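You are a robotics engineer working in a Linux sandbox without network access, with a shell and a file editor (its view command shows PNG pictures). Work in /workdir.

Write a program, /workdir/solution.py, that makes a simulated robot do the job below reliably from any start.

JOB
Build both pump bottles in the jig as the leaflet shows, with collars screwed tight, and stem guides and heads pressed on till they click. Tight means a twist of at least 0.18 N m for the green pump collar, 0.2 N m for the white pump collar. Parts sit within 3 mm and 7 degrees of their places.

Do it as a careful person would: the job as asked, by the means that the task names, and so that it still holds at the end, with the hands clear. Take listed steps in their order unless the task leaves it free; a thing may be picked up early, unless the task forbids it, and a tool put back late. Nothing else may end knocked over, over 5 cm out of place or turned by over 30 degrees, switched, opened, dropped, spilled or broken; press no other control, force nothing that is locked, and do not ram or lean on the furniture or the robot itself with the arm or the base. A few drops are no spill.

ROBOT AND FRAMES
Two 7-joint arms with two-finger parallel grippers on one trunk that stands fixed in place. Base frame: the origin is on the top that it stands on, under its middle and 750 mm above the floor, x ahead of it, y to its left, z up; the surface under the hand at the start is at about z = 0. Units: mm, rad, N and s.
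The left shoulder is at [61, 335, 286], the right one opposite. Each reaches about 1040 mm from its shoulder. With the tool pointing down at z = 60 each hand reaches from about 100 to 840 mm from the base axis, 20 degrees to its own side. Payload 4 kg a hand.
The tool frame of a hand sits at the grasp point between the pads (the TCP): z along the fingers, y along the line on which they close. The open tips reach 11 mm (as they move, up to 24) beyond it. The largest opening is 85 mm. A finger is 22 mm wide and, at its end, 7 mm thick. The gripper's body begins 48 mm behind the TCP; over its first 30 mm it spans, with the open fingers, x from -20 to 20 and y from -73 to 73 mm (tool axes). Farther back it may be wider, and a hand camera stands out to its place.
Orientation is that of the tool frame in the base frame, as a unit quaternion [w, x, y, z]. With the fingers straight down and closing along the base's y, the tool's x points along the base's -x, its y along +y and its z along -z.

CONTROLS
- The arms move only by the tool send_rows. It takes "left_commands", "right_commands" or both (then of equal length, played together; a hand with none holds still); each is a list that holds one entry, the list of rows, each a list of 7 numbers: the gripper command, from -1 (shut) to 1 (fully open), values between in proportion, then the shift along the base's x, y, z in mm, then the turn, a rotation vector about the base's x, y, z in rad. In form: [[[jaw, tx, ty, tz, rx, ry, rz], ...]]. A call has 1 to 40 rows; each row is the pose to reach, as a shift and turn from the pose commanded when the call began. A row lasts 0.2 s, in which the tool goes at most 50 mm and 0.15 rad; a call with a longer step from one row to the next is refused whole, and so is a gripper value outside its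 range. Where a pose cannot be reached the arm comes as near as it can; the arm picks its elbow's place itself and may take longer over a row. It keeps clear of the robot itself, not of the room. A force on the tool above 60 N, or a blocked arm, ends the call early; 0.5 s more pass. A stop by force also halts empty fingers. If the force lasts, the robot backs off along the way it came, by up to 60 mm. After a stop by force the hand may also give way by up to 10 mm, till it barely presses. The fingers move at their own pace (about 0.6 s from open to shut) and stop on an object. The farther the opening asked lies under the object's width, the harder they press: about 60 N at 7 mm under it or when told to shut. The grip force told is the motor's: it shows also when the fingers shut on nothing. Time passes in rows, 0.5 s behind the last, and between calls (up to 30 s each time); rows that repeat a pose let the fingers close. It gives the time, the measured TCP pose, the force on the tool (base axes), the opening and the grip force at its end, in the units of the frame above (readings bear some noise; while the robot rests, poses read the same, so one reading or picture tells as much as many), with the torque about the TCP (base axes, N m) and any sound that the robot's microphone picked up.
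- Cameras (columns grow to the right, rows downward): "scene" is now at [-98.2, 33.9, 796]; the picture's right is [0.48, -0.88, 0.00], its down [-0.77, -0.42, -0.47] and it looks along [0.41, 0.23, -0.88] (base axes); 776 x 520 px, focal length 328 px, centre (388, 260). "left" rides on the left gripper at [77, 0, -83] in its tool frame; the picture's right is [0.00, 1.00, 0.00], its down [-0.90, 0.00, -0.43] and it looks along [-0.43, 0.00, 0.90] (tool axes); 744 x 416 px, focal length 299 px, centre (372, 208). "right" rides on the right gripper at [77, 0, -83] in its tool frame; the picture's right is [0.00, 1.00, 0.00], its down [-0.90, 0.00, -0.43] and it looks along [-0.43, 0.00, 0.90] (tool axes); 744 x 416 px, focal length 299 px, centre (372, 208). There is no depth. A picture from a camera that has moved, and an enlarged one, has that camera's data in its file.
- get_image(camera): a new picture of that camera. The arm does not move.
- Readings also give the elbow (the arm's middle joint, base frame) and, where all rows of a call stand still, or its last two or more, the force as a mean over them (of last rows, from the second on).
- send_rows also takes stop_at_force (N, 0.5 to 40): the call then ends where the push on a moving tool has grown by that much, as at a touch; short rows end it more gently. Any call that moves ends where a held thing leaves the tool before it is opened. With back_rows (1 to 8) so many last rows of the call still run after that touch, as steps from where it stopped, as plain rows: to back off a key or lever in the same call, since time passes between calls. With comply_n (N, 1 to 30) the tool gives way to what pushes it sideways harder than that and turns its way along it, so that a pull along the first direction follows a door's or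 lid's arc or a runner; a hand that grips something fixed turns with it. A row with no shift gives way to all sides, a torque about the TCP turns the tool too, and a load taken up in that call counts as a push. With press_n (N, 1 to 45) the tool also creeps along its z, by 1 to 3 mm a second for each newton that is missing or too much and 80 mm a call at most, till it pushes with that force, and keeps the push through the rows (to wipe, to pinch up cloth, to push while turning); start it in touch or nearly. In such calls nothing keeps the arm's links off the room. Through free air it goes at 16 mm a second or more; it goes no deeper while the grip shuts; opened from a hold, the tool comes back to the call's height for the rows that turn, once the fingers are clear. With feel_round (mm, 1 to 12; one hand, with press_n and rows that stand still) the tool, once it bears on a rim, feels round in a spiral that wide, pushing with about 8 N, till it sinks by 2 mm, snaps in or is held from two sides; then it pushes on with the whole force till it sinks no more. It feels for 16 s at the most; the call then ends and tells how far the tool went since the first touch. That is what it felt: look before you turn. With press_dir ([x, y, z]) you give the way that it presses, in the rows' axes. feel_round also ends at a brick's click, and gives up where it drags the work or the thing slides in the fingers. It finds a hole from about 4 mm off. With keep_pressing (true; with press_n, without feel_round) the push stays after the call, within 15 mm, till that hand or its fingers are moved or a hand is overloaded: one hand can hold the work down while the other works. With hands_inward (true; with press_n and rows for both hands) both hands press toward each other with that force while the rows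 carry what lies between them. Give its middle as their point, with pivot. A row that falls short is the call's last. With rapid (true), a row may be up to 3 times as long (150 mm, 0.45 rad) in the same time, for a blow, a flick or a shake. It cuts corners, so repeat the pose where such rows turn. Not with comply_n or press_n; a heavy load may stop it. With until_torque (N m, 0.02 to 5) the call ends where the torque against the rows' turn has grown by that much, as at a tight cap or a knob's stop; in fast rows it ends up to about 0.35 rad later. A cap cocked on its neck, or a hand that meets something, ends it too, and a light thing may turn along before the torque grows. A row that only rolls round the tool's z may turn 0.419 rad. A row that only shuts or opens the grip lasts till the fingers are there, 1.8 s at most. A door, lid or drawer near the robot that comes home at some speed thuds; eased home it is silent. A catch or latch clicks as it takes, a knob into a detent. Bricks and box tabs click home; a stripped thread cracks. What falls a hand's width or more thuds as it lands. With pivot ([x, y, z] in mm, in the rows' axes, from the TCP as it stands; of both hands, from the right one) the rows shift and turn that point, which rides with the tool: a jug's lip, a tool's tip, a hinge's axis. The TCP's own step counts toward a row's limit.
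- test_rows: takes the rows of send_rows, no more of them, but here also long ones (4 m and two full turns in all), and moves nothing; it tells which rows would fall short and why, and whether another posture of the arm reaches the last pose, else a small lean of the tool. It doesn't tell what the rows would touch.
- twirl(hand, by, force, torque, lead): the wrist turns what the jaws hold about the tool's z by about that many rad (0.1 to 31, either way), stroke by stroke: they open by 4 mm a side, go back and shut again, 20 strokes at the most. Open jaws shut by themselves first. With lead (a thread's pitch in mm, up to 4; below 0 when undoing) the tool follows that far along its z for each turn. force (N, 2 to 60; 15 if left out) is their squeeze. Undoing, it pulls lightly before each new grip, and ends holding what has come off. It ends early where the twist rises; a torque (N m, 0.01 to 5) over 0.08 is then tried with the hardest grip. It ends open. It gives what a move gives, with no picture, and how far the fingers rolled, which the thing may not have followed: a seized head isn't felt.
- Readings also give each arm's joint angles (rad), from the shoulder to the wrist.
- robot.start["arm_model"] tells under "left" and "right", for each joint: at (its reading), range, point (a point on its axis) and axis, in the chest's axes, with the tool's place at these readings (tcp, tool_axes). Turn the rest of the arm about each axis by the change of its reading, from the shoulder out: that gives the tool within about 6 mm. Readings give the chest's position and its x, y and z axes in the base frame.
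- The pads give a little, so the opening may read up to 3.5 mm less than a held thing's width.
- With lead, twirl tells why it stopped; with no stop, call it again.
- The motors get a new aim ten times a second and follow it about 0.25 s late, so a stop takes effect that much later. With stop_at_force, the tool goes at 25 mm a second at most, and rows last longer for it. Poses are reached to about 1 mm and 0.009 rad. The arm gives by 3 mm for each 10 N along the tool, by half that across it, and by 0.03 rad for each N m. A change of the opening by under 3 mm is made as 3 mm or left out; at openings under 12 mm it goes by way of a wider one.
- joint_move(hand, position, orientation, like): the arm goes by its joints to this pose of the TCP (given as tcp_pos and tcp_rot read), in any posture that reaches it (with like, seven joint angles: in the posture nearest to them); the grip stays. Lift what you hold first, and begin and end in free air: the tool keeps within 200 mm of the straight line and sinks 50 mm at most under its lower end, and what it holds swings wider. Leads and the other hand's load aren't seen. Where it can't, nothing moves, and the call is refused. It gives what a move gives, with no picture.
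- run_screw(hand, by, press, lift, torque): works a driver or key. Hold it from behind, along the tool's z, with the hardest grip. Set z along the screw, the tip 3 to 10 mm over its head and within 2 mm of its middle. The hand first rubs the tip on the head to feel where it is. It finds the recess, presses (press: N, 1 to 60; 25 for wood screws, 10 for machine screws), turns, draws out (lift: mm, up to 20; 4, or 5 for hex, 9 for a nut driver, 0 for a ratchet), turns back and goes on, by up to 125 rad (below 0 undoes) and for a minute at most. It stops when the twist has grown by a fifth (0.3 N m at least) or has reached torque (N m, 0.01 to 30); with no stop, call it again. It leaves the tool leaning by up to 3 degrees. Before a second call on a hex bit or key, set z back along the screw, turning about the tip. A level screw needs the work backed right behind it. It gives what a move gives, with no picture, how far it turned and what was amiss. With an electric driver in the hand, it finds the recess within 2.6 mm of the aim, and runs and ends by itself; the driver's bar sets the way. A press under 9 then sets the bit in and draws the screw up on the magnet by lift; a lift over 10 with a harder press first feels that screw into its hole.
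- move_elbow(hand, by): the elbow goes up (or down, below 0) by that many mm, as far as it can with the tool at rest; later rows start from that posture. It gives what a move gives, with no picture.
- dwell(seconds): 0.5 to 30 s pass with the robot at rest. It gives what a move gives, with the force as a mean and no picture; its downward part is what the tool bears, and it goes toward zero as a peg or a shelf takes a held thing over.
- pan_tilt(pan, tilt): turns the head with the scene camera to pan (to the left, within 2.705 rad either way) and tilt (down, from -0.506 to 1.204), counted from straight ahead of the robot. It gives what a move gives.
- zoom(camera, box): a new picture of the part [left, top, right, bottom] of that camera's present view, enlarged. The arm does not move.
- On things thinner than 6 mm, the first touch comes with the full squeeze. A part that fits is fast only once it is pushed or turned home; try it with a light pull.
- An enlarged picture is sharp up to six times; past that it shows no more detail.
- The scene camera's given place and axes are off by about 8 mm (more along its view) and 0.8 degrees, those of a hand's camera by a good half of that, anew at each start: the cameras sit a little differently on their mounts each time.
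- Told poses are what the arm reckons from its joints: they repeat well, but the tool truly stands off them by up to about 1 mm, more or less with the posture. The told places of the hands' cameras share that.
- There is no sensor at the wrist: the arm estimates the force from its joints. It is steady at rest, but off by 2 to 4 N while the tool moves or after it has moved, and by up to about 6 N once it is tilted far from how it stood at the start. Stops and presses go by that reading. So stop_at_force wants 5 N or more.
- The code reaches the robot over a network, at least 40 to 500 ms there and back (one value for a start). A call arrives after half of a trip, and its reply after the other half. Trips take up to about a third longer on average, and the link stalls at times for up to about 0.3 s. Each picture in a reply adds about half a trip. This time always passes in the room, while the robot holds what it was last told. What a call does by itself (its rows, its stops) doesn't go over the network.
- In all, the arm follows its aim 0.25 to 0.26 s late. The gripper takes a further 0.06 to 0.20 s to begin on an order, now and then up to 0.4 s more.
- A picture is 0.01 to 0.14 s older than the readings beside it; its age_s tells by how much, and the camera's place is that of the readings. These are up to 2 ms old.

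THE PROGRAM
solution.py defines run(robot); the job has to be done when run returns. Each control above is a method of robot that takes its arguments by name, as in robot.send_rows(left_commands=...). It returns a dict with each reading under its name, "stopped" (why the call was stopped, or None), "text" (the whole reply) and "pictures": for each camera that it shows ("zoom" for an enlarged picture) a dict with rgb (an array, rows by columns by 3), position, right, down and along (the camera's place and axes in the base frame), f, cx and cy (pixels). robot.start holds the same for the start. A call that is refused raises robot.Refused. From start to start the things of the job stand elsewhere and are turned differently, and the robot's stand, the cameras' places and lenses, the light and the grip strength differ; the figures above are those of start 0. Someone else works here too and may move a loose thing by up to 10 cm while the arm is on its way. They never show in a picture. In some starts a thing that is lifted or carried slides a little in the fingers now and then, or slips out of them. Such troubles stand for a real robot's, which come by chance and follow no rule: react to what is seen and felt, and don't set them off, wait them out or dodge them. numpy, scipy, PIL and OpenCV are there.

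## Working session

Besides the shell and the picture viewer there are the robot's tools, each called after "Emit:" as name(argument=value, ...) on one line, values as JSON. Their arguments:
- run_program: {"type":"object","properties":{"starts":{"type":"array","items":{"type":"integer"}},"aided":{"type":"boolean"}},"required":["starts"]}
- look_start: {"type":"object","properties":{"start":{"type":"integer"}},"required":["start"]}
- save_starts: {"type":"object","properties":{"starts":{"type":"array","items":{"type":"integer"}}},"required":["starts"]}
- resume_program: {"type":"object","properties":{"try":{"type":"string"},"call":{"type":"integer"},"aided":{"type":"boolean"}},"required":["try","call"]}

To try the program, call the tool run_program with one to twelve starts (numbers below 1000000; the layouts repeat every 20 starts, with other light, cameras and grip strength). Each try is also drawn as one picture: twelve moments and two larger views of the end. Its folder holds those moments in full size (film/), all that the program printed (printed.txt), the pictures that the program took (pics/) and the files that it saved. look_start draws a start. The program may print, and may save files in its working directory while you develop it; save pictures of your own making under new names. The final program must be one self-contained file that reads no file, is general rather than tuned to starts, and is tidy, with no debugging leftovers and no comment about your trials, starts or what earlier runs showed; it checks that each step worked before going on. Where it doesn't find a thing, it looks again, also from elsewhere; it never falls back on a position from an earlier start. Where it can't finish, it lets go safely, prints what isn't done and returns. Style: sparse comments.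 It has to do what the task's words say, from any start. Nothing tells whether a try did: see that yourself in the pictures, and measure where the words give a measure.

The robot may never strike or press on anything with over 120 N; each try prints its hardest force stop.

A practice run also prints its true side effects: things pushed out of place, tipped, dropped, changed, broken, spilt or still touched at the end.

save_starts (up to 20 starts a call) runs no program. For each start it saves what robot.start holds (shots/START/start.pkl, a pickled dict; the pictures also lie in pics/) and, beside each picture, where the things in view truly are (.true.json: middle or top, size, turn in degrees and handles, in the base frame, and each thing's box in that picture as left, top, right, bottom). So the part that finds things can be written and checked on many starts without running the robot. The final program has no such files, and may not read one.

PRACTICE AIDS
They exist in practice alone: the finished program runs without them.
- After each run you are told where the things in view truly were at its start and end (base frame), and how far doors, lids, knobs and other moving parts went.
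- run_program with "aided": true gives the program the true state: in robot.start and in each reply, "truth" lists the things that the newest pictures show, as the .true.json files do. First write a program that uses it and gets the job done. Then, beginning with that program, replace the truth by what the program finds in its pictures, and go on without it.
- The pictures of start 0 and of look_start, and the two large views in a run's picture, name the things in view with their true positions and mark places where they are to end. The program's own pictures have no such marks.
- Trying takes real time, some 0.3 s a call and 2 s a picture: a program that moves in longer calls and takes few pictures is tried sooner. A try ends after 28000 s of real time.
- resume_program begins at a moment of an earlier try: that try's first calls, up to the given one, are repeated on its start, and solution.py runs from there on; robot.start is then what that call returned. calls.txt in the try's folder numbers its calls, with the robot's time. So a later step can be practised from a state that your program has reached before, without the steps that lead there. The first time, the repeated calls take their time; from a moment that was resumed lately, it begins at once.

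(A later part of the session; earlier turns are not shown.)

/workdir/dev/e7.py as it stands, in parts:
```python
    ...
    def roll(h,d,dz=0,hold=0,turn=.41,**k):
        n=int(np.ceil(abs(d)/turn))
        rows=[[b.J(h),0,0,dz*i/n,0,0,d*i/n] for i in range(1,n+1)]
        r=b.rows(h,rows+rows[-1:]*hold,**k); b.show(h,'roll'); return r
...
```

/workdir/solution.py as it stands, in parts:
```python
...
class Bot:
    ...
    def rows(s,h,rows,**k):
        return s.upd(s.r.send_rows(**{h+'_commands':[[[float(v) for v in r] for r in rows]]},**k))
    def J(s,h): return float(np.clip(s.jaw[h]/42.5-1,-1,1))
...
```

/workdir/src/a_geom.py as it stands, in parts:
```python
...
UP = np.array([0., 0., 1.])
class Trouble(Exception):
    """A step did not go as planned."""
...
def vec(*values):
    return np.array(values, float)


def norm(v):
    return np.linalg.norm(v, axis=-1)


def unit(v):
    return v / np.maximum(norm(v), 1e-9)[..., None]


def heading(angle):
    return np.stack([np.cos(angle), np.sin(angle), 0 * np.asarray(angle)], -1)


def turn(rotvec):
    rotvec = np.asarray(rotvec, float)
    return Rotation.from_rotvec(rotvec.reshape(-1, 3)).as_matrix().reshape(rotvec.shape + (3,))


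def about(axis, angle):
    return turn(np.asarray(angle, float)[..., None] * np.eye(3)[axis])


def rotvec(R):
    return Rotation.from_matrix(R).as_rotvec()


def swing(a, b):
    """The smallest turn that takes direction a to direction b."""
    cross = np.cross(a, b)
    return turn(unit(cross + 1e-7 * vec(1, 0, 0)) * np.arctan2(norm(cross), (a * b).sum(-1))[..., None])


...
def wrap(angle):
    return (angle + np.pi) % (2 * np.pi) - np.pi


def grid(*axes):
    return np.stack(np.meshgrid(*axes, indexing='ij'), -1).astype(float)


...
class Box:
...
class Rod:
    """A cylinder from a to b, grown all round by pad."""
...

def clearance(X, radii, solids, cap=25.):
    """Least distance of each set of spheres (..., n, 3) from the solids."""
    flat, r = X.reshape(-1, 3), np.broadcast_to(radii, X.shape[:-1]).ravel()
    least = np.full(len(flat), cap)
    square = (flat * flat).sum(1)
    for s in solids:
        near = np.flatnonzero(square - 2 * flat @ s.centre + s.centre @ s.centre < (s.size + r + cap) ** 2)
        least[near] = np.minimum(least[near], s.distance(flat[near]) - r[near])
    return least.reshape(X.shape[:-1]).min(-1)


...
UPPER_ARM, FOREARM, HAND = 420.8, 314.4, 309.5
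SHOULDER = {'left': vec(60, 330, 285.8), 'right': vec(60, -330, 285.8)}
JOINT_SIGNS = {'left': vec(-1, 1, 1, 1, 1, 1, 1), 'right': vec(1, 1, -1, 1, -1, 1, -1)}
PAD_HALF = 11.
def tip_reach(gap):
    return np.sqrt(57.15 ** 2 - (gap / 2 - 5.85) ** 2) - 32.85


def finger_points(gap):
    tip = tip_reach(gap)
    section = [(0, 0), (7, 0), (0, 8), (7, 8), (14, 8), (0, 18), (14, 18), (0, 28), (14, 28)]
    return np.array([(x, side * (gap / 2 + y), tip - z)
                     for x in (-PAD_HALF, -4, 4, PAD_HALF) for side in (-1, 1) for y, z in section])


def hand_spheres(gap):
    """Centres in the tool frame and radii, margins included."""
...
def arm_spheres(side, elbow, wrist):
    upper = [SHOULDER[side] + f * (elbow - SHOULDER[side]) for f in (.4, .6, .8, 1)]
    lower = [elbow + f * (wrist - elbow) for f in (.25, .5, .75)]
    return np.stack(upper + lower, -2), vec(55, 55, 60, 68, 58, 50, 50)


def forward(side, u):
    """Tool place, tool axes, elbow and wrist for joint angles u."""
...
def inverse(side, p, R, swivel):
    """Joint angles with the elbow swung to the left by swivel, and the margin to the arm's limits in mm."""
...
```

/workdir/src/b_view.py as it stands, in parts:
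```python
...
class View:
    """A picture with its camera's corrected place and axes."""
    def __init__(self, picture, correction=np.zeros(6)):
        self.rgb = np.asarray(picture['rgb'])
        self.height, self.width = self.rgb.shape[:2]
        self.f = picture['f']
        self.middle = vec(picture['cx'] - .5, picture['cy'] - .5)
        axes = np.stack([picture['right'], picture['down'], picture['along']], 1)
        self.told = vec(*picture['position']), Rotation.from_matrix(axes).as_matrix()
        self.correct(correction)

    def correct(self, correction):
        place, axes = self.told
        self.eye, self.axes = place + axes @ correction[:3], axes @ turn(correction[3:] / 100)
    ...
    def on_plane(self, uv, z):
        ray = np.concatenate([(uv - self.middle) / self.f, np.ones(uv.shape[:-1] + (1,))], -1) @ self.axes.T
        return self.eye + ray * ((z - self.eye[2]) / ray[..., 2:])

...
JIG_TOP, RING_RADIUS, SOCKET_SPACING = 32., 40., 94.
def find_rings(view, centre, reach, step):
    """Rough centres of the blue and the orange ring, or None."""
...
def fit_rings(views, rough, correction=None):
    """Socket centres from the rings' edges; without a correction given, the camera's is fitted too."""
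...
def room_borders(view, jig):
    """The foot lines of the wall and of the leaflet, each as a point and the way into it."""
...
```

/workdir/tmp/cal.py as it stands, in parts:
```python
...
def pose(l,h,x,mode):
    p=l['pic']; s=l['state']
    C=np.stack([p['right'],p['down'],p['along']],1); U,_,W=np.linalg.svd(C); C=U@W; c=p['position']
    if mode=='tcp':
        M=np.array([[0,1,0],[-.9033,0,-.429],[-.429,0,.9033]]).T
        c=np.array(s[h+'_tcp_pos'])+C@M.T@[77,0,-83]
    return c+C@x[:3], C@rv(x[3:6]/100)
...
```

View /workdir/start0/pics/000_scene.png

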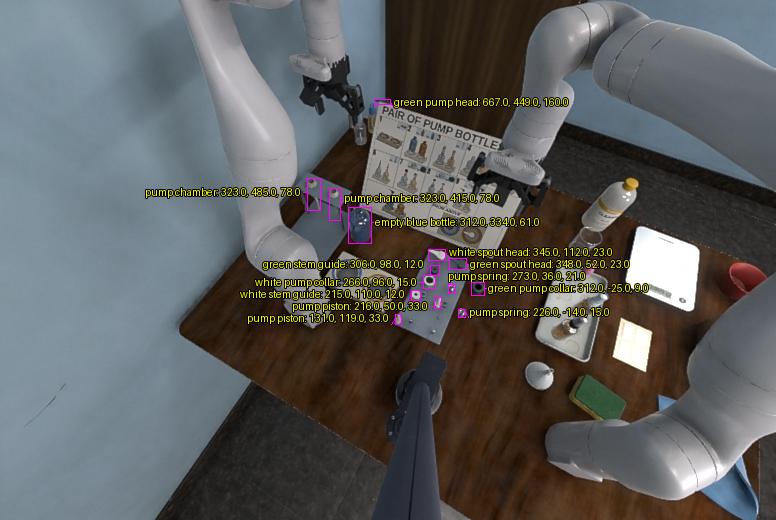

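```bash
cd /workdir; ls runs; python3 -c "
import pickle,glob
for f in sorted(glob.glob('runs/00[3457]*/log.pkl')):
    L=pickle.load(open(f,'rb')); print(f,[(l['tag'],l['cam'],l['pic']['rgb'].shape[:2],round(l['pic']['f'])) for l in L])
"; cat dev/kin.py | sed -n 1,200p; cat runs/019*/calls.txt | head -20
```

```text
002_start0
003_start19
004_start19
005_start19
006_start19
007_start19
008_start19
009_start19
010_start19
011_start19
012_start19
013_start19
014_start19
015_start19
016_start19
017_start19
018_start19
019_start19
020_start10
020_start15
020_start19
020_start9
021_start19
021_start39
021_start59
runs/003_start19/log.pkl [('calL', 'left', (416, 744), 866), ('calL', 'left', (416, 744), 866), ('calL', 'left', (416, 744), 865), ('calL', 'left', (416, 744), 866), ('calL', 'left', (416, 744), 634), ('calL', 'left', (416, 744), 752), ('calL', 'left', (416, 744), 748), ('calL', 'left', (416, 744), 746), ('calL', 'left', (416, 744), 863), ('calL', 'left', (416, 744), 868), ('calL', 'left', (416, 744), 636), ('fing', 'left', (416, 744), 299), ('fing', 'left', (416, 744), 299), ('fing', 'left', (416, 744), 299), ('fing', 'left', (416, 744), 299), ('fing', 'left', (416, 744), 299), ('calR', 'right', (416, 744), 863), ('calR', 'right', (416, 744), 865), ('calR', 'right', (416, 744), 636), ('calR', 'right', (416, 744), 750), ('calR', 'right', (416, 744), 750), ('calR', 'right', (416, 744), 864), ('calR', 'right', (416, 744), 866), ('calR', 'right', (416, 744), 866), ('calR', 'right', (416, 744), 866), ('calR', 'right', (416, 744), 863), ('calR', 'right', (416, 744), 866), ('top', 'right', (416, 744), 540), ('side', 'right', (416, 744), 1296), ('side', 'right', (416, 744), 1293), ('side', 'right', (416, 744), 1057), ('side', 'right', (416, 744), 1298), ('side', 'right',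 (416, 744), 1293), ('side', 'right', (416, 744), 1298), ('side', 'right', (416, 744), 1299)]
runs/004_start19/log.pkl [('rack', 'left', (416, 744), 476), ('ch', 'left', (416, 744), 1350), ('bot', 'left', (416, 744), 621), ('chamber_pre', 'left', (416, 744), 888), ('chamber_hand', 'left', (416, 744), 830), ('chamber_side', 'right', (416, 744), 660), ('chamber_side', 'right', (416, 744), 1650), ('chamber_post', 'left', (416, 744), 1339)]
runs/005_start19/log.pkl [('piston_pre', 'left', (416, 744), 897), ('piston_hand', 'left', (416, 744), 834), ('piston_side', 'right', (416, 744), 1216), ('piston_under', 'right', (416, 744), 1478), ('piston_post', 'left', (416, 744), 1336), ('spring_pre', 'left', (416, 744), 897), ('spring_hand', 'left', (416, 744), 834), ('spring_side', 'right', (416, 744), 1759), ('spring_under', 'right', (416, 744), 1479), ('spring_post', 'left', (416, 744), 1337), ('collar_pre', 'left', (416, 744), 894), ('collar_hand', 'left', (416, 744), 827), ('collar_side', 'right', (416, 744), 1792), ('collar_under', 'right', (416, 744), 1478), ('collar_post', 'left', (416, 744), 1337), ('guide_pre', 'left', (416, 744), 888), ('guide_hand', 'left', (416, 744), 831), ('guide_side', 'right', (416, 744), 1792), ('guide_under', 'right', (416, 744), 1476), ('guide_post', 'left', (416, 744), 1337), ('head_pre', 'left', (416, 744), 892), ('head_hand', 'left', (416, 744), 830), ('head_side', 'right', (416, 744), 1792), ('head_under', 'right', (416, 744), 1478), ('head_post', 'left', (416, 744), 1336), ('bottle_pre', 'left', (416, 744), 894), ('bottle_hand', 'left', (416, 744), 831), ('bottle_side', 'right', (416, 744), 648), ('bottle_side', 'right', (416, 744), 1578), ('bottle_post', 'left', (416, 744), 1334)]
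runs/007_start19/log.pkl [('bottle_pre', 'left', (416, 744), 983), ('bottle_post', 'left', (416, 744), 955), ('sc', 'scene', (520, 776), 2042), ('chamber_pre', 'left', (416, 744), 1646), ('chamber_post', 'left', (416, 744), 1273), ('sc', 'scene', (520, 776), 2042), ('ballhand', 'left', (416, 744), 1334), ('ball_pre', 'left', (416, 744), 968), ('ball_post', 'left', (416, 744), 1111), ('sc', 'scene', (520, 776), 2042), ('spring_pre', 'left', (416, 744), 1069), ('spring_post', 'left', (416, 744), 1107), ('sc', 'scene', (520, 776), 2042), ('piston_pre', 'left', (416, 744), 1153), ('piston_post', 'left', (416, 744), 1145), ('sc', 'scene', (520, 776), 2042), ('collar_pre', 'left', (416, 744), 1237), ('collar_on', 'left', (416, 744), 764)]
def fk(m,q):
    R=np.eye(3); t=np.zeros(3); pts=[]
    for a,p,ax,v in zip(m['at'],m['point'],m['axis'],q):
        p=np.array(p); pts.append(R@p+t)
        Q=rv(np.array(ax)/np.linalg.norm(ax)*(v-a)); t=t+R@(p-Q@p); R=R@Q
    return R@np.array(m['tcp'])+t+[0,0,285.8], R@np.array(m['tool_axes']).T, np.array(pts)+[0,0,285.8]
def planar(h,p,R):
    w=p-309.5*R[:,2]-[*SH[h],285.8]; az=np.arctan2(w[1],w[0]); r=np.hypot(w[0],w[1]); d=np.linalg.norm(w)
    q4=np.arccos(np.clip((d*d-420.8**2-314.4**2)/(2*420.8*314.4),-1,1))
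    q2=np.arctan2(r,w[2])-np.arctan2(314.4*np.sin(q4),420.8+314.4*np.cos(q4))
    M=(rv([0,0,az])@rv([0,q2+q4,0])).T@R@rv([0,0,np.pi])
    a,b,c=Ro.from_matrix(M).as_euler('ZYZ')
    if abs(a)>np.pi/2: a,b,c=a-np.sign(a)*np.pi,-b,c-np.sign(c)*np.pi
    s=1 if h=='right' else -1
    return np.array([s*az,q2,0,q4,-s*a,b,-s*c])
def jmove(b,h,p,psi,tilt=(0,0),sw=0):
    R=ori(psi,tilt); q=Ro.from_matrix(R).as_quat()
    like=ik(h,np.array(p,float),R,sw)[0]
    r=b.upd(b.r.joint_move(hand=h,position=[float(v) for v in p],orientation=[float(q[3]),*map(float,q[:3])],like=[float(v) for v in like]))
    return like
class Arm:
    def __init__(s,b,h):
        s.b=b; s.h=h; s.sync()
    def sync(s):
        s.p=s.b.pos(s.h); s.psi,s.t=s.b.par(s.h)
    def jm(s,p,psi,t=(0,0),sw=0):
        jmove(s.b,s.h,p,psi,t,sw); s.p=np.array(p,float); s.psi=psi; s.t=np.array(t,float)
    def mv(s,p,psi=None,t=None,step=45,turn=.14,hold=0,**k):
        p=np.array(p,float); psi=s.psi if psi is None else psi; t=s.t if t is None else np.array(t,float)
        ang=np.hypot(psi-s.psi,np.linalg.norm(t-s.t)); n=max(1,int(np.ceil(max(np.linalg.norm(p-s.p)/step,ang/turn))))
        Rs=ori(s.psi,s.t)
        rows=[[s.b.J(s.h),*((p-s.p)*i/n),*Ro.from_matrix(ori(s.psi+(psi-s.psi)*i/n,s.t+(t-s.t)*i/n)@Rs.T).as_rotvec()] for i in range(1,n+1)]
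        r=s.b.rows(s.h,rows+[rows[-1]]*hold,**k)
        s.p=p; s.psi=psi; s.t=t
        if r['stopped'] or 'press_n' in k: s.sync()
        return r
    def z(s,z,**k): return s.mv([s.p[0],s.p[1],z],**k)
import sys
def run(robot):
    so=sys.stdout; sys.stdout=open('out.txt','w')
    b=Bot(robot)
    try: go(b)
    finally:
        b.save(); sys.stdout.close(); sys.stdout=so
def tell(b,names):
    for t in b.lasttruth or []:
        if any(n in t['name'] for n in names) and abs(t['centre'][0]-278)<40 and t['centre'][1]>170: print('     ',t['name'],t['centre'],t.get('yaw'),t.get('tilt'),t.get('foot_top_z'),{k:v for k,v in t.items() if k not in('name','centre','yaw','tilt','foot_top_z','size','box')})
def ik(h,p,R,sw=0):
    S=np.array([*SH[h],285.8]); w=p-309.5*R[:,2]-S; d=np.linalg.norm(w); u=w/d
    a=(d*d+420.8**2-314.4**2)/2/d; rho=np.sqrt(max(420.8**2-a*a,0))
    side=np.cross([0,0,1],u); side/=np.linalg.norm(side); up=np.cross(u,side)
    e=a*u+rho*(np.cos(sw)*up+np.sin(sw)*side)
    az=np.arctan2(e[1],e[0]); q2=np.arccos(e[2]/np.linalg.norm(e)); az0=np.arctan2(u[1],u[0])
    if np.cos(az-az0)<-.3: az-=np.sign(az)*np.pi; q2=-q2
    F=rv([0,0,az])@rv([0,q2,0]); f=F.T@(w-e); q3=np.arctan2(f[1],f[0]); q4=np.arccos(f[2]/np.linalg.norm(f))
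    M=(F@rv([0,0,q3])@rv([0,q4,0])).T@R@rv([0,0,np.pi])
    a,b,c=Ro.from_matrix(M).as_euler('ZYZ')
    if abs(a)>2.2: a,b,c=a-np.sign(a)*np.pi,-b,c-np.sign(c)*np.pi
    s=1 if h=='right' else -1
    return np.array([s*az,q2,-s*q3,q4,-s*a,b,-s*c]),S+e,S+w
1 2.3 s send_rows
2 12.0 s joint_move
3 13.6 s send_rows
4 14.8 s send_rows
5 16.4 s send_rows
6 17.6 s send_rows
7 20.4 s joint_move
8 21.4 s send_rows
9 21.7 s zoom
10 24.6 s send_rows
11 26.0 s send_rows
12 27.2 s send_rows
13 27.5 s zoom
14 27.9 s zoom
15 32.2 s joint_move
16 33.6 s send_rows
17 34.8 s send_rows
18 36.3 s send_rows
19 37.9 s send_rows
20 42.0 s joint_move
```

```bash
cd /workdir; python3 -c "
import pickle,cv2,numpy as np
L=pickle.load(open('runs/005_start19/log.pkl','rb'))
sel=[l for l in L if l['tag'].endswith(('_pre','_hand'))]
a=[cv2.resize(l['pic']['rgb'][:,:,::-1],(496,277),interpolation=cv2.INTER_AREA) for l in sel]
cv2.imwrite('tmp/a.png',np.vstack([np.hstack(a[i:i+4]) for i in range(0,12,4)]))
L=pickle.load(open('runs/003_start19/log.pkl','rb'))
sel=[l for l in L if l['tag'] in('top','side')]
a=[l['pic']['rgb'][:,:,::-1] for l in sel]
cv2.imwrite('tmp/b.png',np.vstack([np.hstack(a[i:i+2]) for i in range(0,8,2)]))
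"
```

```text
(no output)
```

View /workdir/tmp/a.png

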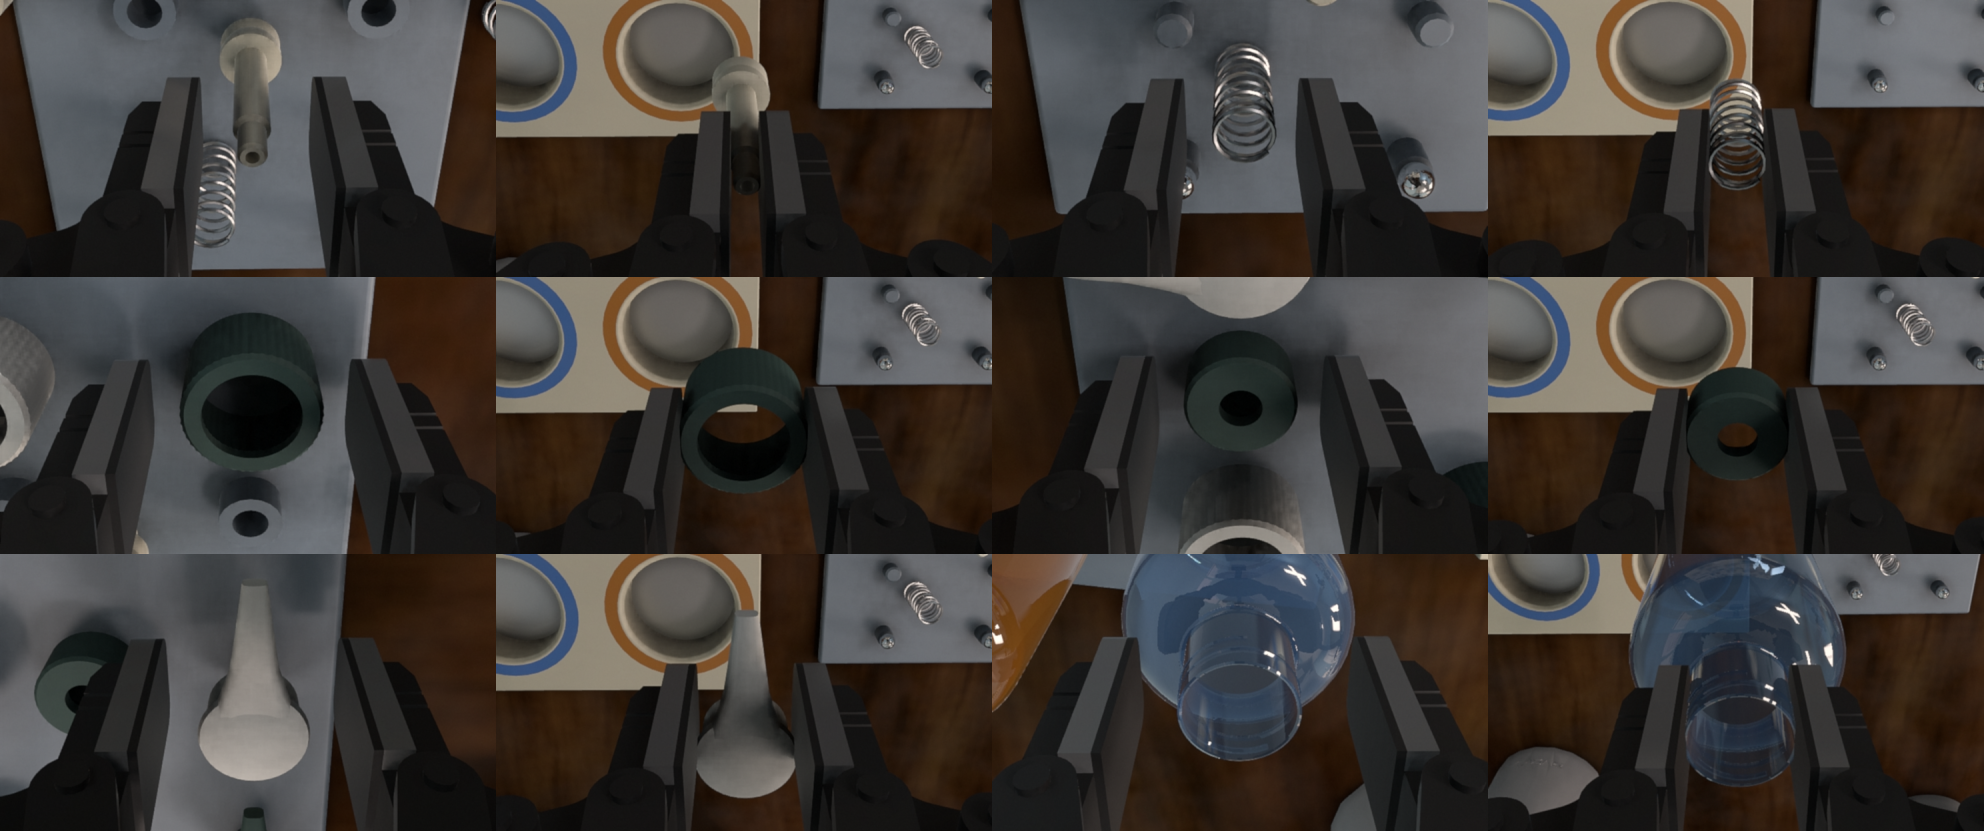

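View /workdir/tmp/b.png

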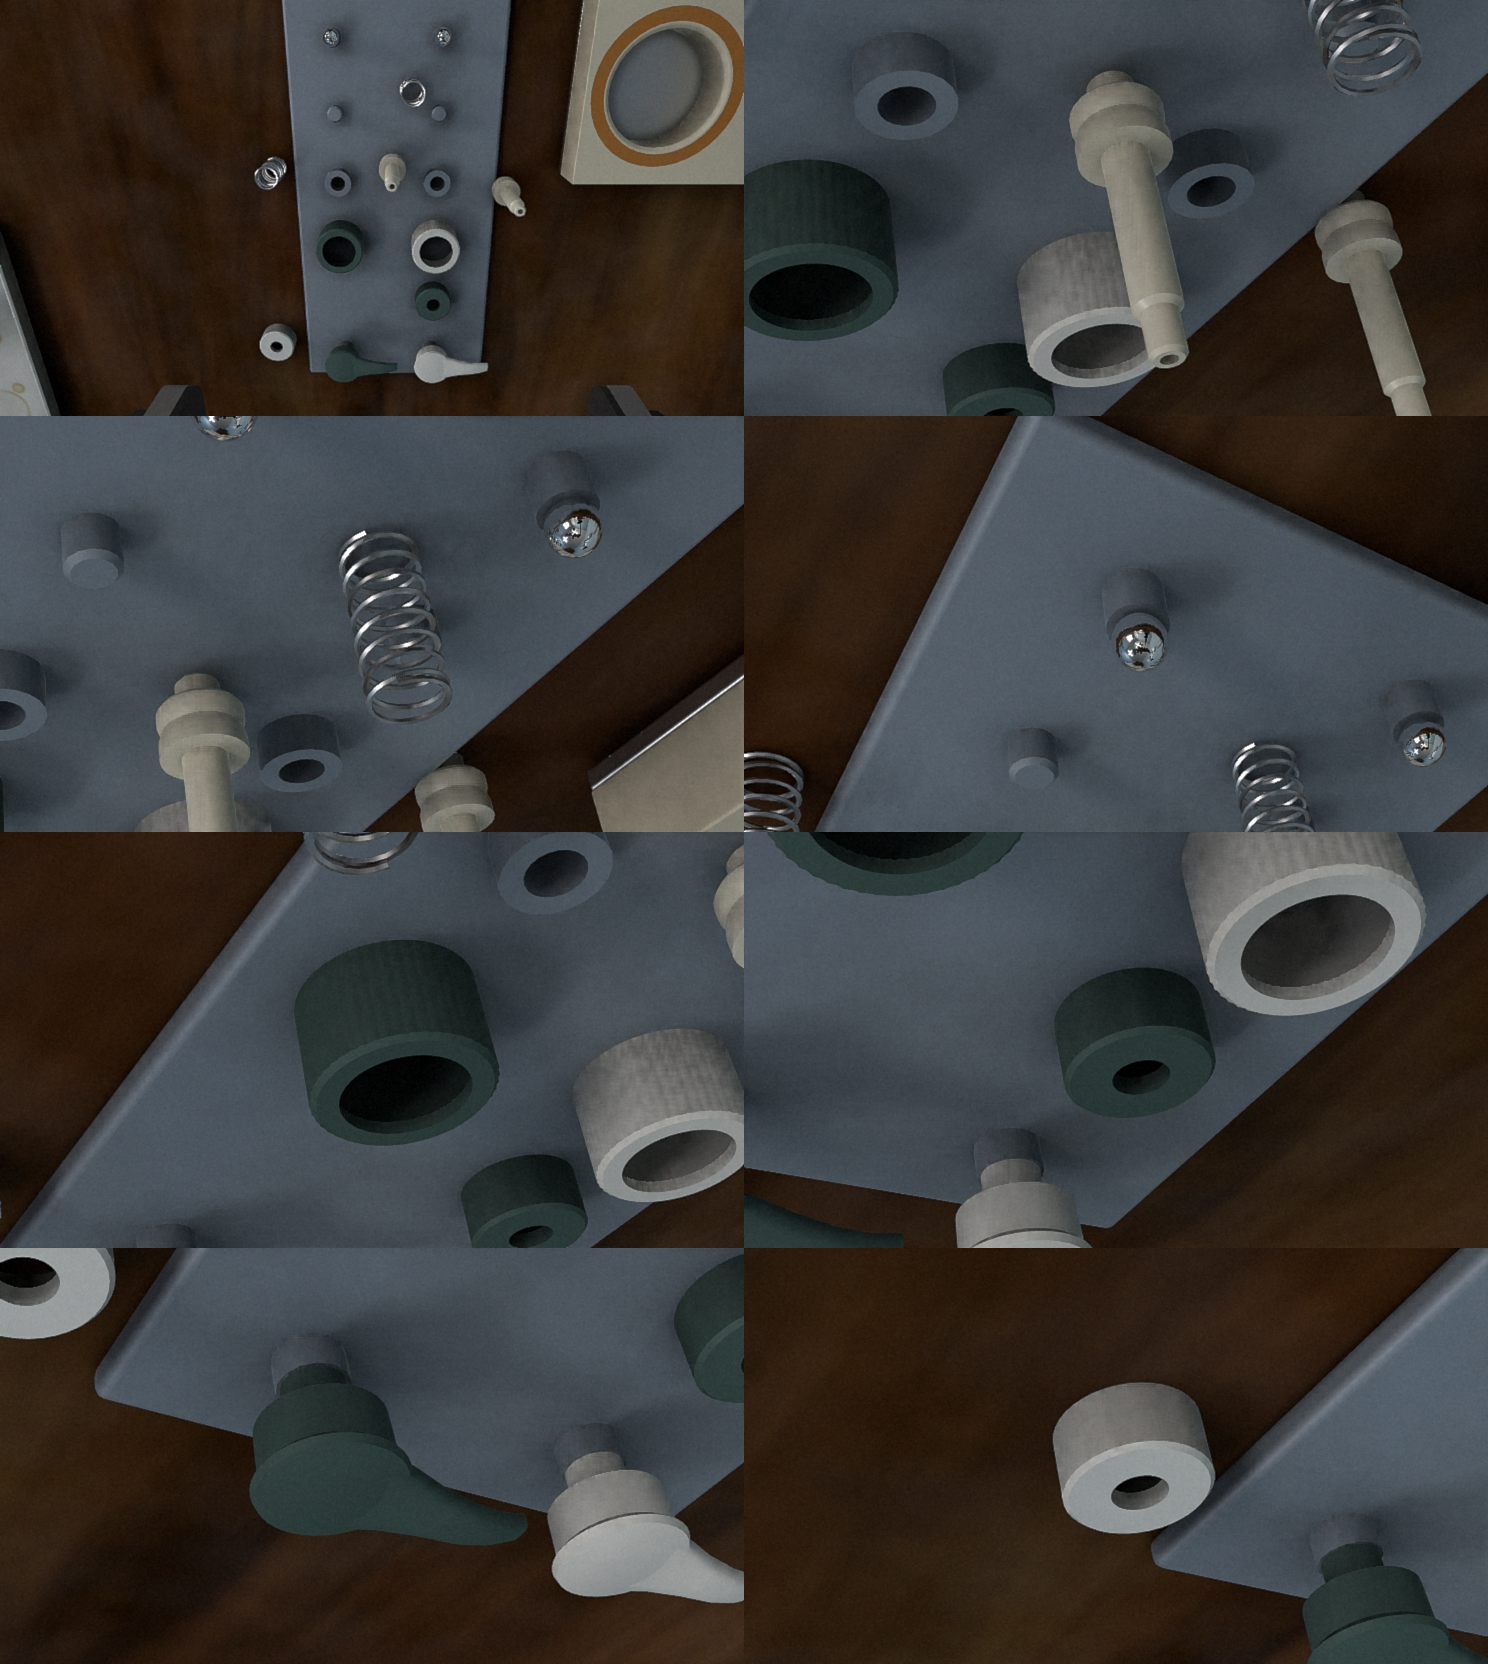

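```bash
cd /workdir; ls runs/019*/pics | head; cat runs/019*/pics/*zoom.json | head -c 700; echo; grep -h "commanded pose" runs/01*/out.txt | head -3 | cut -c1-500; python3 -c "
import pickle
exec(open('src/a_geom.py').read()+open('src/b_view.py').read())
np.set_printoptions(precision=2,suppress=True,linewidth=200)
st=pickle.load(open('shots/0/start.pkl','rb')); v=View(st['pictures']['scene'])
print(st.keys()); print(st['text'][:300])
for uv in [(420,392),(398,392),(442,392),(435,355),(300,305),(575,455)]: print(uv,v.on_plane(vec(*uv),0))
im=cv2.resize(v.rgb[300:520,250:640,::-1],None,fx=3,fy=3); cv2.imwrite('tmp/a.png',cv2.convertScaleAbs(im,alpha=1.8))
import glob
O=[]
for f in glob.glob('runs/00[3457]*/log.pkl')+glob.glob('runs/01[6-9]*/log.pkl'):
  for l in pickle.load(open(f,'rb')):
    h=l['cam']
    if h=='scene': continue
    q=Rotation.from_quat(np.roll(l['state'][h+'_tcp_rot'],-1)).as_matrix(); vv=View(l['pic'])
    O.append([h=='left',*q.T@(vv.eye-l['state'][h+'_tcp_pos']),*rotvec(q.T@vv.axes)*100])
O=np.array(O)
for k in (0,1): print(O[O[:,0]==k].mean(0),O[O[:,0]==k].std(0))
"
```

```text
221_zoom.json
221_zoom.png
223_zoom.json
223_zoom.png
225_zoom.json
225_zoom.png
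227_zoom.json
227_zoom.png
232_zoom.json
232_zoom.png
{"position": [277.3, 370.2, 286.1], "right": [1.0, 0.0023, -0.0003], "down": [0.0022, -0.9055, 0.4245], "along": [0.0006, -0.4245, -0.9055], "f": 809.2, "cx": 375.5, "cy": 98.9, "age_s": 0.128}{"position": [277.6, 370.8, 285.1], "right": [1.0, 0.0026, 0.0001], "down": [0.0023, -0.9069, 0.4215], "along": [0.0011, -0.4215, -0.9069], "f": 860.4, "cx": 375.6, "cy": 117.8, "age_s": 0.107}{"position": [277.1, 369.9, 283.9], "right": [1.0, 0.0027, 0.0025], "down": [0.0014, -0.91, 0.4146], "along": [0.0034, -0.4146, -0.91], "f": 852.0, "cx": 377.1, "cy": 113.6, "age_s": 0.12}{"position": [276.9, 369.5, 279.7], "right": [1.0, 0.0031, 0.0044], "down": [0.0011, -0.9122, 0.4098], "along": [0.0053, -0.40
at left t 210.6 pos [272.6, 331.5, 96.4] par -1.321 [-0.83 -0.23] F [2.4, 0.0, 0.5] T [0.05, 0.19, -0.34] gap 84.8 0.1 q [-1.009, 0.681, -0.017, 2.44, -0.831, 0.864, -0.007] stop stopped in row 3 (left hand): the arm was blocked (upper arm on something outside); the commanded pose is now the measured one
    TEXT: ['the left upper arm leant on something, up to 54 N', 'hardest press of base, trunk or arm so far: 53 N', 'stops so far: 1', 'stopped in row 3 (left hand): the arm was blocked (upper arm on something outside); the commanded pose is now the measured one']
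roll right t 231.6 pos [276.5, 299.2, 145.7] par -1.34 [0.01 0.  ] F [1.0, 1.3, -0.6] T [0.03, -0.04, -0.15] gap 0.0 44.0 q [1.236, 1.0, 0.005, 0.754, -0.01, 1.379, 0.571] stop stopped in row 5 (right hand): the held thing left the tool; the commanded pose is now the measured one
dict_keys(['stopped', 'text', 'time', 'left_tcp_pos', 'left_tcp_rot', 'left_ft_force', 'left_wrist_torque', 'left_finger_gap', 'left_grasp_force', 'left_joint angles', 'left_elbow', 'right_tcp_pos', 'right_tcp_rot', 'right_ft_force', 'right_wrist_torque', 'right_finger_gap', 'right_grasp_force', 'right_joint angles', 'right_elbow', 'chest position', 'chest axes', 'head pan, tilt', 'pictures', 'arm_model'])
time: 0.0
left_tcp_pos: [432.6, 452.8, 279.1]
left_tcp_rot: [-0.001, 0.001, 1.0, -0.001]
left_ft_force: [0.0, 0.0, 0.0]
left_wrist_torque: [0.0, 0.0, 0.0]
left_finger_gap: 85.3
left_grasp_force: 0.0
left_joint angles: [0.105, 0.246, 0.541, 1.698, -0.133, 1.236, -2.672]
left_elbow: [164.9, 325.1, 693
(420, 392) [12.29 10.64  0.  ]
(398, 392) [-11.7  54.3   0. ]
(442, 392) [ 36.28 -33.01   0.  ]
(435, 355) [103.4   15.55   0.  ]
(300, 305) [ 51.07 371.89   0.  ]
(575, 455) [  57.9  -327.01    0.  ]
[  0.    76.57  -0.3  -83.47 -34.82 -34.89 154.29] [0.   0.76 0.67 0.54 0.14 0.12 0.1 ]
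[  1.    76.49   0.12 -82.7  -34.9  -35.01 154.24] [0.   0.42 0.4  0.32 0.12 0.14 0.1 ]
```

View /workdir/tmp/a.png

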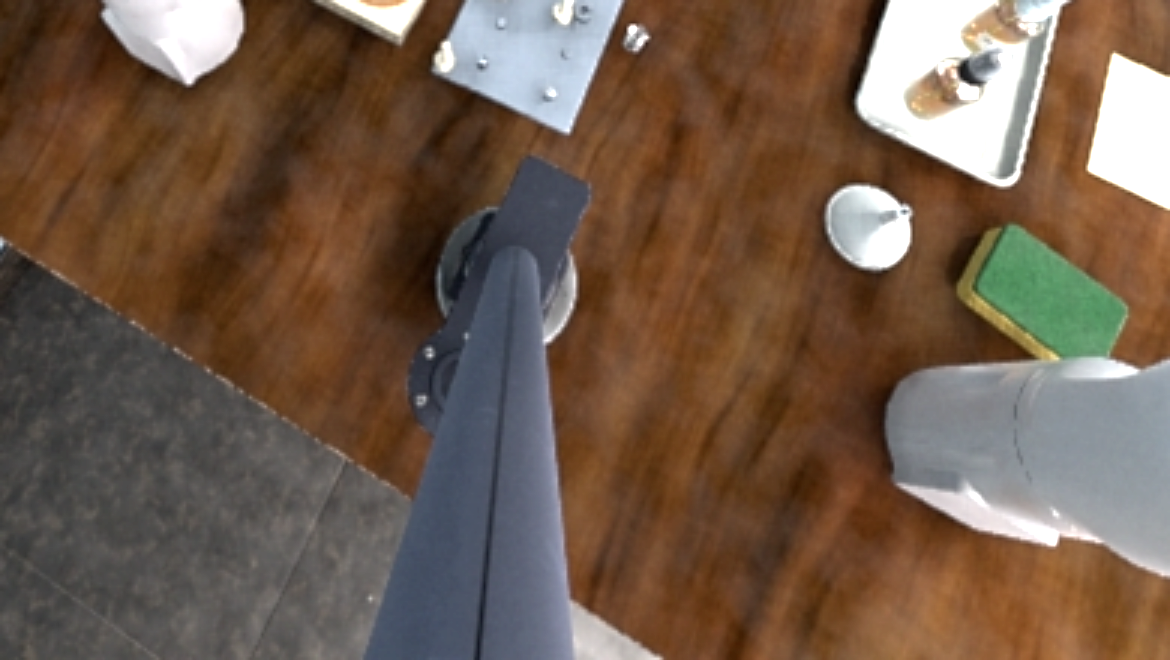

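```bash
cd /workdir; cat > src/e_arm.py <<'EOF'
# ---------------------------------------------------------------- one arm and its camera

CAMERA_PLACE = vec(76.5, 0, -83)
TOOL_DOWN = np.diag([-1., 1., -1.])
PARKED = vec(0, -.3, 0, 1.45, 0, 1.1, 0)
SWIVELS = 0., -.45, .45


class Arm:
    """Moves one hand in true coordinates; p and R are the pose that it is commanded to."""

    def __init__(self, robot, side, readings):
        self.robot, self.side, self.readings = robot, side, readings
        self.gap = float(self.read('finger_gap'))
        self.bias, self.twist = np.zeros(3), np.eye(3)
        self.resync()
        picture = robot.start['pictures'][side]
        self.mount = self.R.T @ View(picture).axes
        self.lens = picture['f'], vec(picture['cx'], picture['cy'])
        self.correction = np.zeros(6)
        self.load = np.zeros((0, 3)), np.zeros(0)

    def read(self, name):
        return np.array(self.readings[f'{self.side}_{name}'], float)

    def joints(self):
        return self.read('joint angles') * JOINT_SIGNS[self.side]

    def measured(self):
        return self.read('tcp_pos') + self.bias, self.twist @ Rotation.from_quat(np.roll(self.read('tcp_rot'), -1)).as_matrix()

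    def resync(self):
        self.p, self.R = self.measured()

    def call(self, control, **arguments):
        reply = getattr(self.robot, control)(**arguments)
        self.readings.update(reply)
        return reply

    def rows(self, steps, **options):
        """Sends rows of shift and turn; returns the reply."""
        jaw = float(np.clip(self.gap / 42.5 - 1, -1, 1))
        reply = self.call('send_rows', **{self.side + '_commands': [[[jaw, *map(float, s)] for s in steps]]}, **options)
        if reply['stopped'] or 'press_n' in options:
            self.resync()
        else:
            self.p, self.R = self.p + steps[-1][:3], turn(steps[-1][3:]) @ self.R
        return reply

    def line(self, p, R=None, step=40., **options):
        """Goes straight to a pose; returns why it stopped short, if it did."""
        change = np.r_[p - self.p, np.zeros(3) if R is None else rotvec(R @ self.R.T)]
        count = int(np.clip(np.ceil(max(norm(change[:3]) / step, norm(change[3:]) / .12)), 1, 40))
        return self.rows(np.outer(np.arange(1, count + 1) / count, change), **options)['stopped']

    def grip(self, gap):
        self.gap = gap
        self.rows(np.zeros((2, 6)))
        return float(self.read('finger_gap'))

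    def jump(self, p, R, u):
        """Goes by the joints, to the posture nearest to u."""
        self.bias, self.twist = np.zeros(3), np.eye(3)
        quaternion = np.roll(Rotation.from_matrix(R).as_quat(), 1)
        reply = self.call('joint_move', hand=self.side, position=p.tolist(), orientation=quaternion.tolist(),
                          like=(u * JOINT_SIGNS[self.side]).tolist())
        self.p, self.R = p, R
        if reply['stopped']:
            self.resync()
            raise Trouble(f"the {self.side} arm was stopped on its way ({reply['stopped']})")

    def look(self, X):
        """An enlarged picture that takes in the points X. The camera's place also tells the hand's more exactly."""
        f, middle = self.lens
        q = (X - self.p - self.R @ CAMERA_PLACE) @ self.R @ self.mount
        uv = np.clip(q[:, :2] / np.maximum(q[:, 2:], 1) * f + middle, 0, 2 * middle)
        half = middle * np.clip((np.ptp(uv, axis=0) / 2 / middle).max(), 1 / 6, 1)
        centre = np.clip((uv.min(0) + uv.max(0)) / 2, half, 2 * middle - half)
        reply = self.call('zoom', camera=self.side, box=np.r_[centre - half, centre + half].tolist())
        view = View(reply['pictures']['zoom'], self.correction)
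        told_p, told_R = self.measured()
        R = view.told[1] @ self.mount.T
        p = view.told[0] - R @ CAMERA_PLACE
        self.bias, self.twist = self.bias + p - told_p, R @ told_R.T @ self.twist
        self.p, self.R = self.p + p - told_p, R @ told_R.T @ self.R
        view.hand = p, R
        view.screens = finger_boxes(p, R, float(self.read('finger_gap')))
        view.index = len(self.robot.log) - 1  #dbg
        return view

    def spheres(self, p, R, elbow, wrist, gap, load=None):
        """The hand, the arm and a load as spheres, for each pose."""
        hand, radii = (np.concatenate(pair) for pair in zip(hand_spheres(gap), load or self.load))
        links, link_radii = arm_spheres(self.side, elbow, wrist)
        return np.concatenate([p[..., None, :] + hand @ R.swapaxes(-1, -2), links], -2), np.r_[radii, link_radii]

    def solids(self):
        wrist = self.p - HAND * self.R[:, 2]
        X, radii = self.spheres(self.p, self.R, self.read('elbow'), wrist, self.gap)
        return [ball(x, r + 10) for x, r in zip(X, radii)] + [ball(self.p, self.gap / 2 + 25)]

    def postures(self, p, R, gap, solids, swivels=SWIVELS):
        """For each swivel and pose: joint angles, the margin to the arm's limits and the room round hand and arm."""
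        results = []
        for swivel in swivels:
            u, margin = inverse(self.side, p, R, swivel)
            room = np.full(len(p), -1.)
            ok = margin > 0
            if ok.any():
                room[ok] = clearance(*self.spheres(*forward(self.side, u[ok]), gap), solids)
            results.append((u, margin, room))
        return [np.array(column) for column in zip(*results)]

    def way_is_free(self, u, v, solids):
        """Whether the swing from one posture to another passes clear of the solids."""
        p, R, elbow, wrist = forward(self.side, u + np.linspace(0, 1, 25)[:, None] * (v - u))
        tips = p[:, None] + finger_points(self.gap) @ R.swapaxes(-1, -2)
        room = np.minimum(clearance(*self.spheres(p, R, elbow, wrist, self.gap), solids), clearance(tips, 5, solids))
        return room.min() >= min(12, room[0] - 2, room[-1] - 2)

    def travel(self, p, R, u, solids):
        """Goes by the joints to a pose, over a higher one where the direct way is not free."""
        now = self.joints()
        middle, high = (now + u) / 2, np.r_[PARKED[:6], u[6]]
        for via in (None, .75 * middle + .25 * high, (middle + high) / 2, .5 * now + .5 * high, .5 * u + .5 * high, high):
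            stops = [now, u] if via is None else [now, via, u]
            if not all(self.way_is_free(a, b, solids) for a, b in zip(stops, stops[1:])):
                continue
            try:
                if via is not None:
                    self.jump(*forward(self.side, via)[:2], via)
                return self.jump(p, R, u)
            except self.robot.Refused as refusal:
                note('refused', refusal)  #dbg
                now = self.joints()
        raise Trouble(f'no free way for the {self.side} arm')

    def park(self, solids):
        u = np.r_[PARKED[:6], np.clip(self.joints()[6], -2, 2)]
        if abs(self.joints() - u).max() > .15:
            self.travel(*forward(self.side, u)[:2], u, solids)

    def vantage(self, target, distance, side, roll, solids):
        """Brings the camera to look at a target from about the given side (a unit vector) with about the given roll."""
        azimuth, slant, rolls = grid(np.arange(12) * np.pi / 6, np.radians([2, 15, 28, 40]), np.arange(16) * np.pi / 8).reshape(-1, 3).T
        out = heading(azimuth) * np.sin(slant)[:, None] + UP * np.cos(slant)[:, None]
        camera = swing(UP, out) @ about(2, rolls) @ np.diag([1., -1., -1.]) @ about(0, -.28)
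        R = camera @ self.mount.T
        p = target + distance * out - R @ CAMERA_PLACE
        u, margin, room = self.postures(p, R, self.gap, solids)
        cost = (3 * norm(out - side) + np.min([abs(wrap(rolls - r)) for r in roll], 0) + .15 * abs(u - self.joints()).max(-1)
                + .3 * np.abs(SWIVELS)[:, None] + 99 * ((margin < 12) | (room < 15)))
        k, i = np.unravel_index(cost.argmin(), cost.shape)
        if cost[k, i] > 99:
            raise Trouble(f'the {self.side} camera cannot get a view')
        self.travel(p[i], R[i], u[k, i], solids)
EOF
cat >> src/a_geom.py <<'EOF'


def finger_boxes(p, R, gap):
    """What the fingers hide from their own camera."""
    tip = tip_reach(gap)
    blocks = [((gap / 2 + 3.5, tip - 20), (PAD_HALF + .4, 3.9, 20.4)), ((gap / 2 + 10, tip - 28), (PAD_HALF, 5, 22)),
              ((gap / 2 + 22, tip - 55), (17, 22, 22))]
    return [Box(p + R @ vec(0, side * y, z), R, half) for (y, z), half in blocks for side in (-1, 1)]
EOF
python3 - <<'EOF'
s=open('/workdir/src/a_geom.py').read()
s=s.replace('''def clearance(X, radii''','''def ball(centre, radius):
    return Rod(centre, centre + UP / 1000, 0, radius)


def block(low, high):
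    low, high = vec(*low), vec(*high)
    return Box((low + high) / 2, np.eye(3), (high - low) / 2)


def clearance(X, radii''')
open('/workdir/src/a_geom.py','w').write(s)
s=open('/workdir/src/b_view.py').read()
s=s.replace('''        self.correct(correction)

    def correct''','''        self.correct(correction)
        self.hand, self.screens = None, []

    def correct''')
open('/workdir/src/b_view.py','w').write(s)
EOF
cat > src/spy.py <<'EOF'

import sys, pickle, time, traceback
np.set_printoptions(precision=2, suppress=True, linewidth=220)
_spy = None
def note(*a):
    print('[%d %.0fs]' % (len(_spy.log), _spy.now) if _spy else '', *a, flush=True)
class Spy:
    def __init__(s, robot):
        s._r = robot; s.start = robot.start; s.Refused = robot.Refused; s.now = 0
        s.log = [('start', {}, s._slim(robot.start))]; s.truth = {}
    def _slim(s, r):
        r = dict(r)
        r['pictures'] = {k: {a: b for a, b in p.items() if a != 'rgb'} for k, p in (r.get('pictures') or {}).items()}
        return r
    def __getattr__(s, name):
        f = getattr(s._r, name)
        def g(**k):
            try: r = f(**k)
            except s.Refused as e:
                s.log.append((name, k, str(e))); raise
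            s.log.append((name, k, s._slim(r))); s.now = r.get('time', s.now)
            x = [l for l in r['text'].split('\n') if l.startswith(('heard', 'stopped')) or 'leant' in l]
            if x: note('   TEXT', name, x)
            return r
        return g
_run = run
def run(robot):
    global _spy
    so = sys.stdout; sys.stdout = open('out.txt', 'w'); _spy = Spy(robot); t0 = time.process_time()
    try: _run(_spy)
    except Exception: traceback.print_exc(file=sys.stdout)
    finally:
        note('cpu %.0f' % (time.process_time() - t0))
        pickle.dump(_spy.log, open('log.pkl', 'wb')); sys.stdout.close(); sys.stdout = so
        print(''.join(l[:200] for l in open('out.txt').readlines()[-3:]))
EOF
cat > mk.sh <<'EOF'
# sh mk.sh -> final solution.py ; sh mk.sh dev [extra.py] -> with logging
cd /workdir
python3 - "$@" <<'PY'
import sys,glob
dev=len(sys.argv)>1
files=sorted(glob.glob('src/?_*.py'))+sys.argv[2:]+(['src/spy.py'] if dev else [])
s='\n\n\n'.join(open(f).read().strip('\n') for f in files)+'\n'
if not dev:
    s=''.join(l for l in s.splitlines(True) if not l.rstrip().endswith('#dbg')).replace('Refused as refusal','Refused')
open('solution.py','w').write(s); compile(s,'solution.py','exec'); print(len(s.splitlines()),'lines')
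PY
EOF
cat > src/g_room.py <<'EOF'
# ---------------------------------------------------------------- finding the way round the work

class Bench:
    """Both arms, and what is known of the things round them."""

    def __init__(self, robot):
        self.robot, self.readings = robot, dict(robot.start)
        self.arms = [Arm(robot, side, self.readings) for side in SHOULDER]
        self.left, self.right = self.arms
        self.fixed = [block((-300, -1200, -200), (1200, 1200, 0)), Rod(vec(0, 0, 0), vec(0, 0, 130), 65),
                      Rod(vec(0, 0, 0), vec(-40, 0, 850), 45)]
        self.fixed += [Rod(s * vec(1, 1, 0), s + 30 * UP, 58) for s in SHOULDER.values()]
        self.fittings, self.parts, self.sockets = {}, [], None

    def other(self, arm):
        return self.arms[arm is self.left]

    def solids(self, arm=None, without=()):
        things = self.fixed + [s for group in self.fittings.values() for s in group]
        things += [s for part in self.parts if part not in without for s in part.solids()]
        return things + (self.other(arm).solids() if arm else [])

    def make_way(self, arm):
        self.other(arm).park(self.solids(self.other(arm)))

    def set_jig(self, sockets):
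        self.sockets, self.jig = sockets, sockets.mean(0) * vec(1, 1, 0)
        along = unit(sockets[0] - sockets[1])
        self.jig_axes = np.stack([np.cross(along, UP), along, UP], 1)
        self.fittings['jig'] = [Box(self.jig + UP * JIG_TOP / 2, self.jig_axes, (50.5, 90.5, JIG_TOP / 2))]

    def find_jig(self):
        """Finds the jig, the wall and the leaflet roughly, with the head's camera."""
        view = View(self.robot.start['pictures']['scene'])
        pan, tilt = self.readings['head pan, tilt']
        for turned in (0, .35, -.35, None):
            sockets = find_rings(view, vec(300, 100, 0), 500, 2.)
            if sockets is not None:
                break
            if turned is None:
                raise Trouble('the jig is not to be seen')
            if not turned:
                for arm in self.arms:
                    arm.park(self.solids(arm))
            self.robot.pan_tilt(pan=pan + turned, tilt=tilt)
            view = View(self.robot.get_image(camera='scene')['pictures']['scene'])
        self.set_jig(sockets)
        self.borders = [(point - self.jig, inward) for _, point, inward in room_borders(view, self.jig)]
        self.fence()
        self.fittings['parts board'] = [block(self.jig + vec(-200, -400, 0), self.jig + vec(300, -90, 70))]
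        self.fittings['rack'] = [block(self.jig + vec(-130, 90, 0), self.jig + vec(300, 400, 145))]

    def fence(self):
        """Keeps the arms off the wall, the leaflet and the unexplored side of the table."""
        (wall, into_wall), (leaflet, into_leaflet) = self.borders
        axes = np.stack([into_wall, np.cross(UP, into_wall), UP], 1)
        self.fittings['wall'] = [Box(self.jig + wall + 195 * into_wall, axes, (200, 1500, 1500))]
        axes = np.stack([into_leaflet, np.cross(UP, into_leaflet), UP], 1) @ about(1, .38)
        self.fittings['leaflet'] = [Box(self.jig + leaflet + axes @ vec(292, 0, 0), axes, (300, 900, 310))]
        self.fittings['clutter'] = [block((170, -1100, 0), (1100, self.jig[1] - 430, 270))]

    def calibrate(self, arm):
        """Fits the camera's mounting and the jig's place to views of the two rings."""
        self.make_way(arm)
        views, rough = [], []
        towards = unit((SHOULDER[arm.side] - self.jig) * vec(1, 1, 0))
        first = np.arctan2(-towards[1], -towards[0]) - np.pi / 2
        for k, side in ((1, .5), (0, 0), (-1, -.5), (0, .4), (1, -.3), (-1, .3)):
            roll = first + np.pi + 1.7 * k
            arm.vantage(self.jig + JIG_TOP * UP, 200 + 40 * (k == 0), unit(UP + abs(side) * heading(first - k * 1.)), [roll], self.solids(arm))
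            view = arm.look(self.jig + grid([-65, 65], [-105, 105], [JIG_TOP]).reshape(-1, 3) @ self.jig_axes.T)
            rings = find_rings(view, self.jig, 140, 1.)
            note('cal', arm.side, arm.p, arm.joints(), rings is not None)  #dbg
            if rings is not None:
                views.append(view)
                rough.append(rings)
            if len(views) >= 3:
                sockets, arm.correction, misfit = fit_rings(views, rough)
                note('fit', sockets[:, :2].ravel(), arm.correction, round(misfit, 3))  #dbg
                if misfit < .35 and len(views) >= CAL_VIEWS:
                    return self.set_jig(sockets)
        raise Trouble(f'the {arm.side} camera does not see the jig well')

    def views_of(self, arm, centre, half, distance):
        """Pictures of a box of space from four sides."""
        self.make_way(arm)
        corners = centre + grid(*[[-h, h] for h in half]).reshape(-1, 3)
        for azimuth in np.radians([-45, 45, 135, -135]):
            arm.vantage(centre, distance, unit(UP + .55 * heading(azimuth)), [0, np.pi], self.solids(arm))
            note('view', arm.side, arm.p, arm.joints())  #dbg
            yield arm.look(corners * vec(1, 1, 0) + centre[2] * UP)


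CAL_VIEWS = 4
EOF
cat > dev/s1.py <<'EOF'
def run(robot):
    b = Bench(robot); b.find_jig()
    b.calibrate(b.right); b.fence()
    list(b.views_of(b.right, b.jig + vec(50, -195, 15), (200, 110, 20), 290))
    b.calibrate(b.left)
    list(b.views_of(b.left, b.jig + vec(50, 185, 80), (190, 130, 60), 330))
    note('borders', b.borders)
EOF
sh mk.sh dev dev/s1.py
```

```text
636 lines
```

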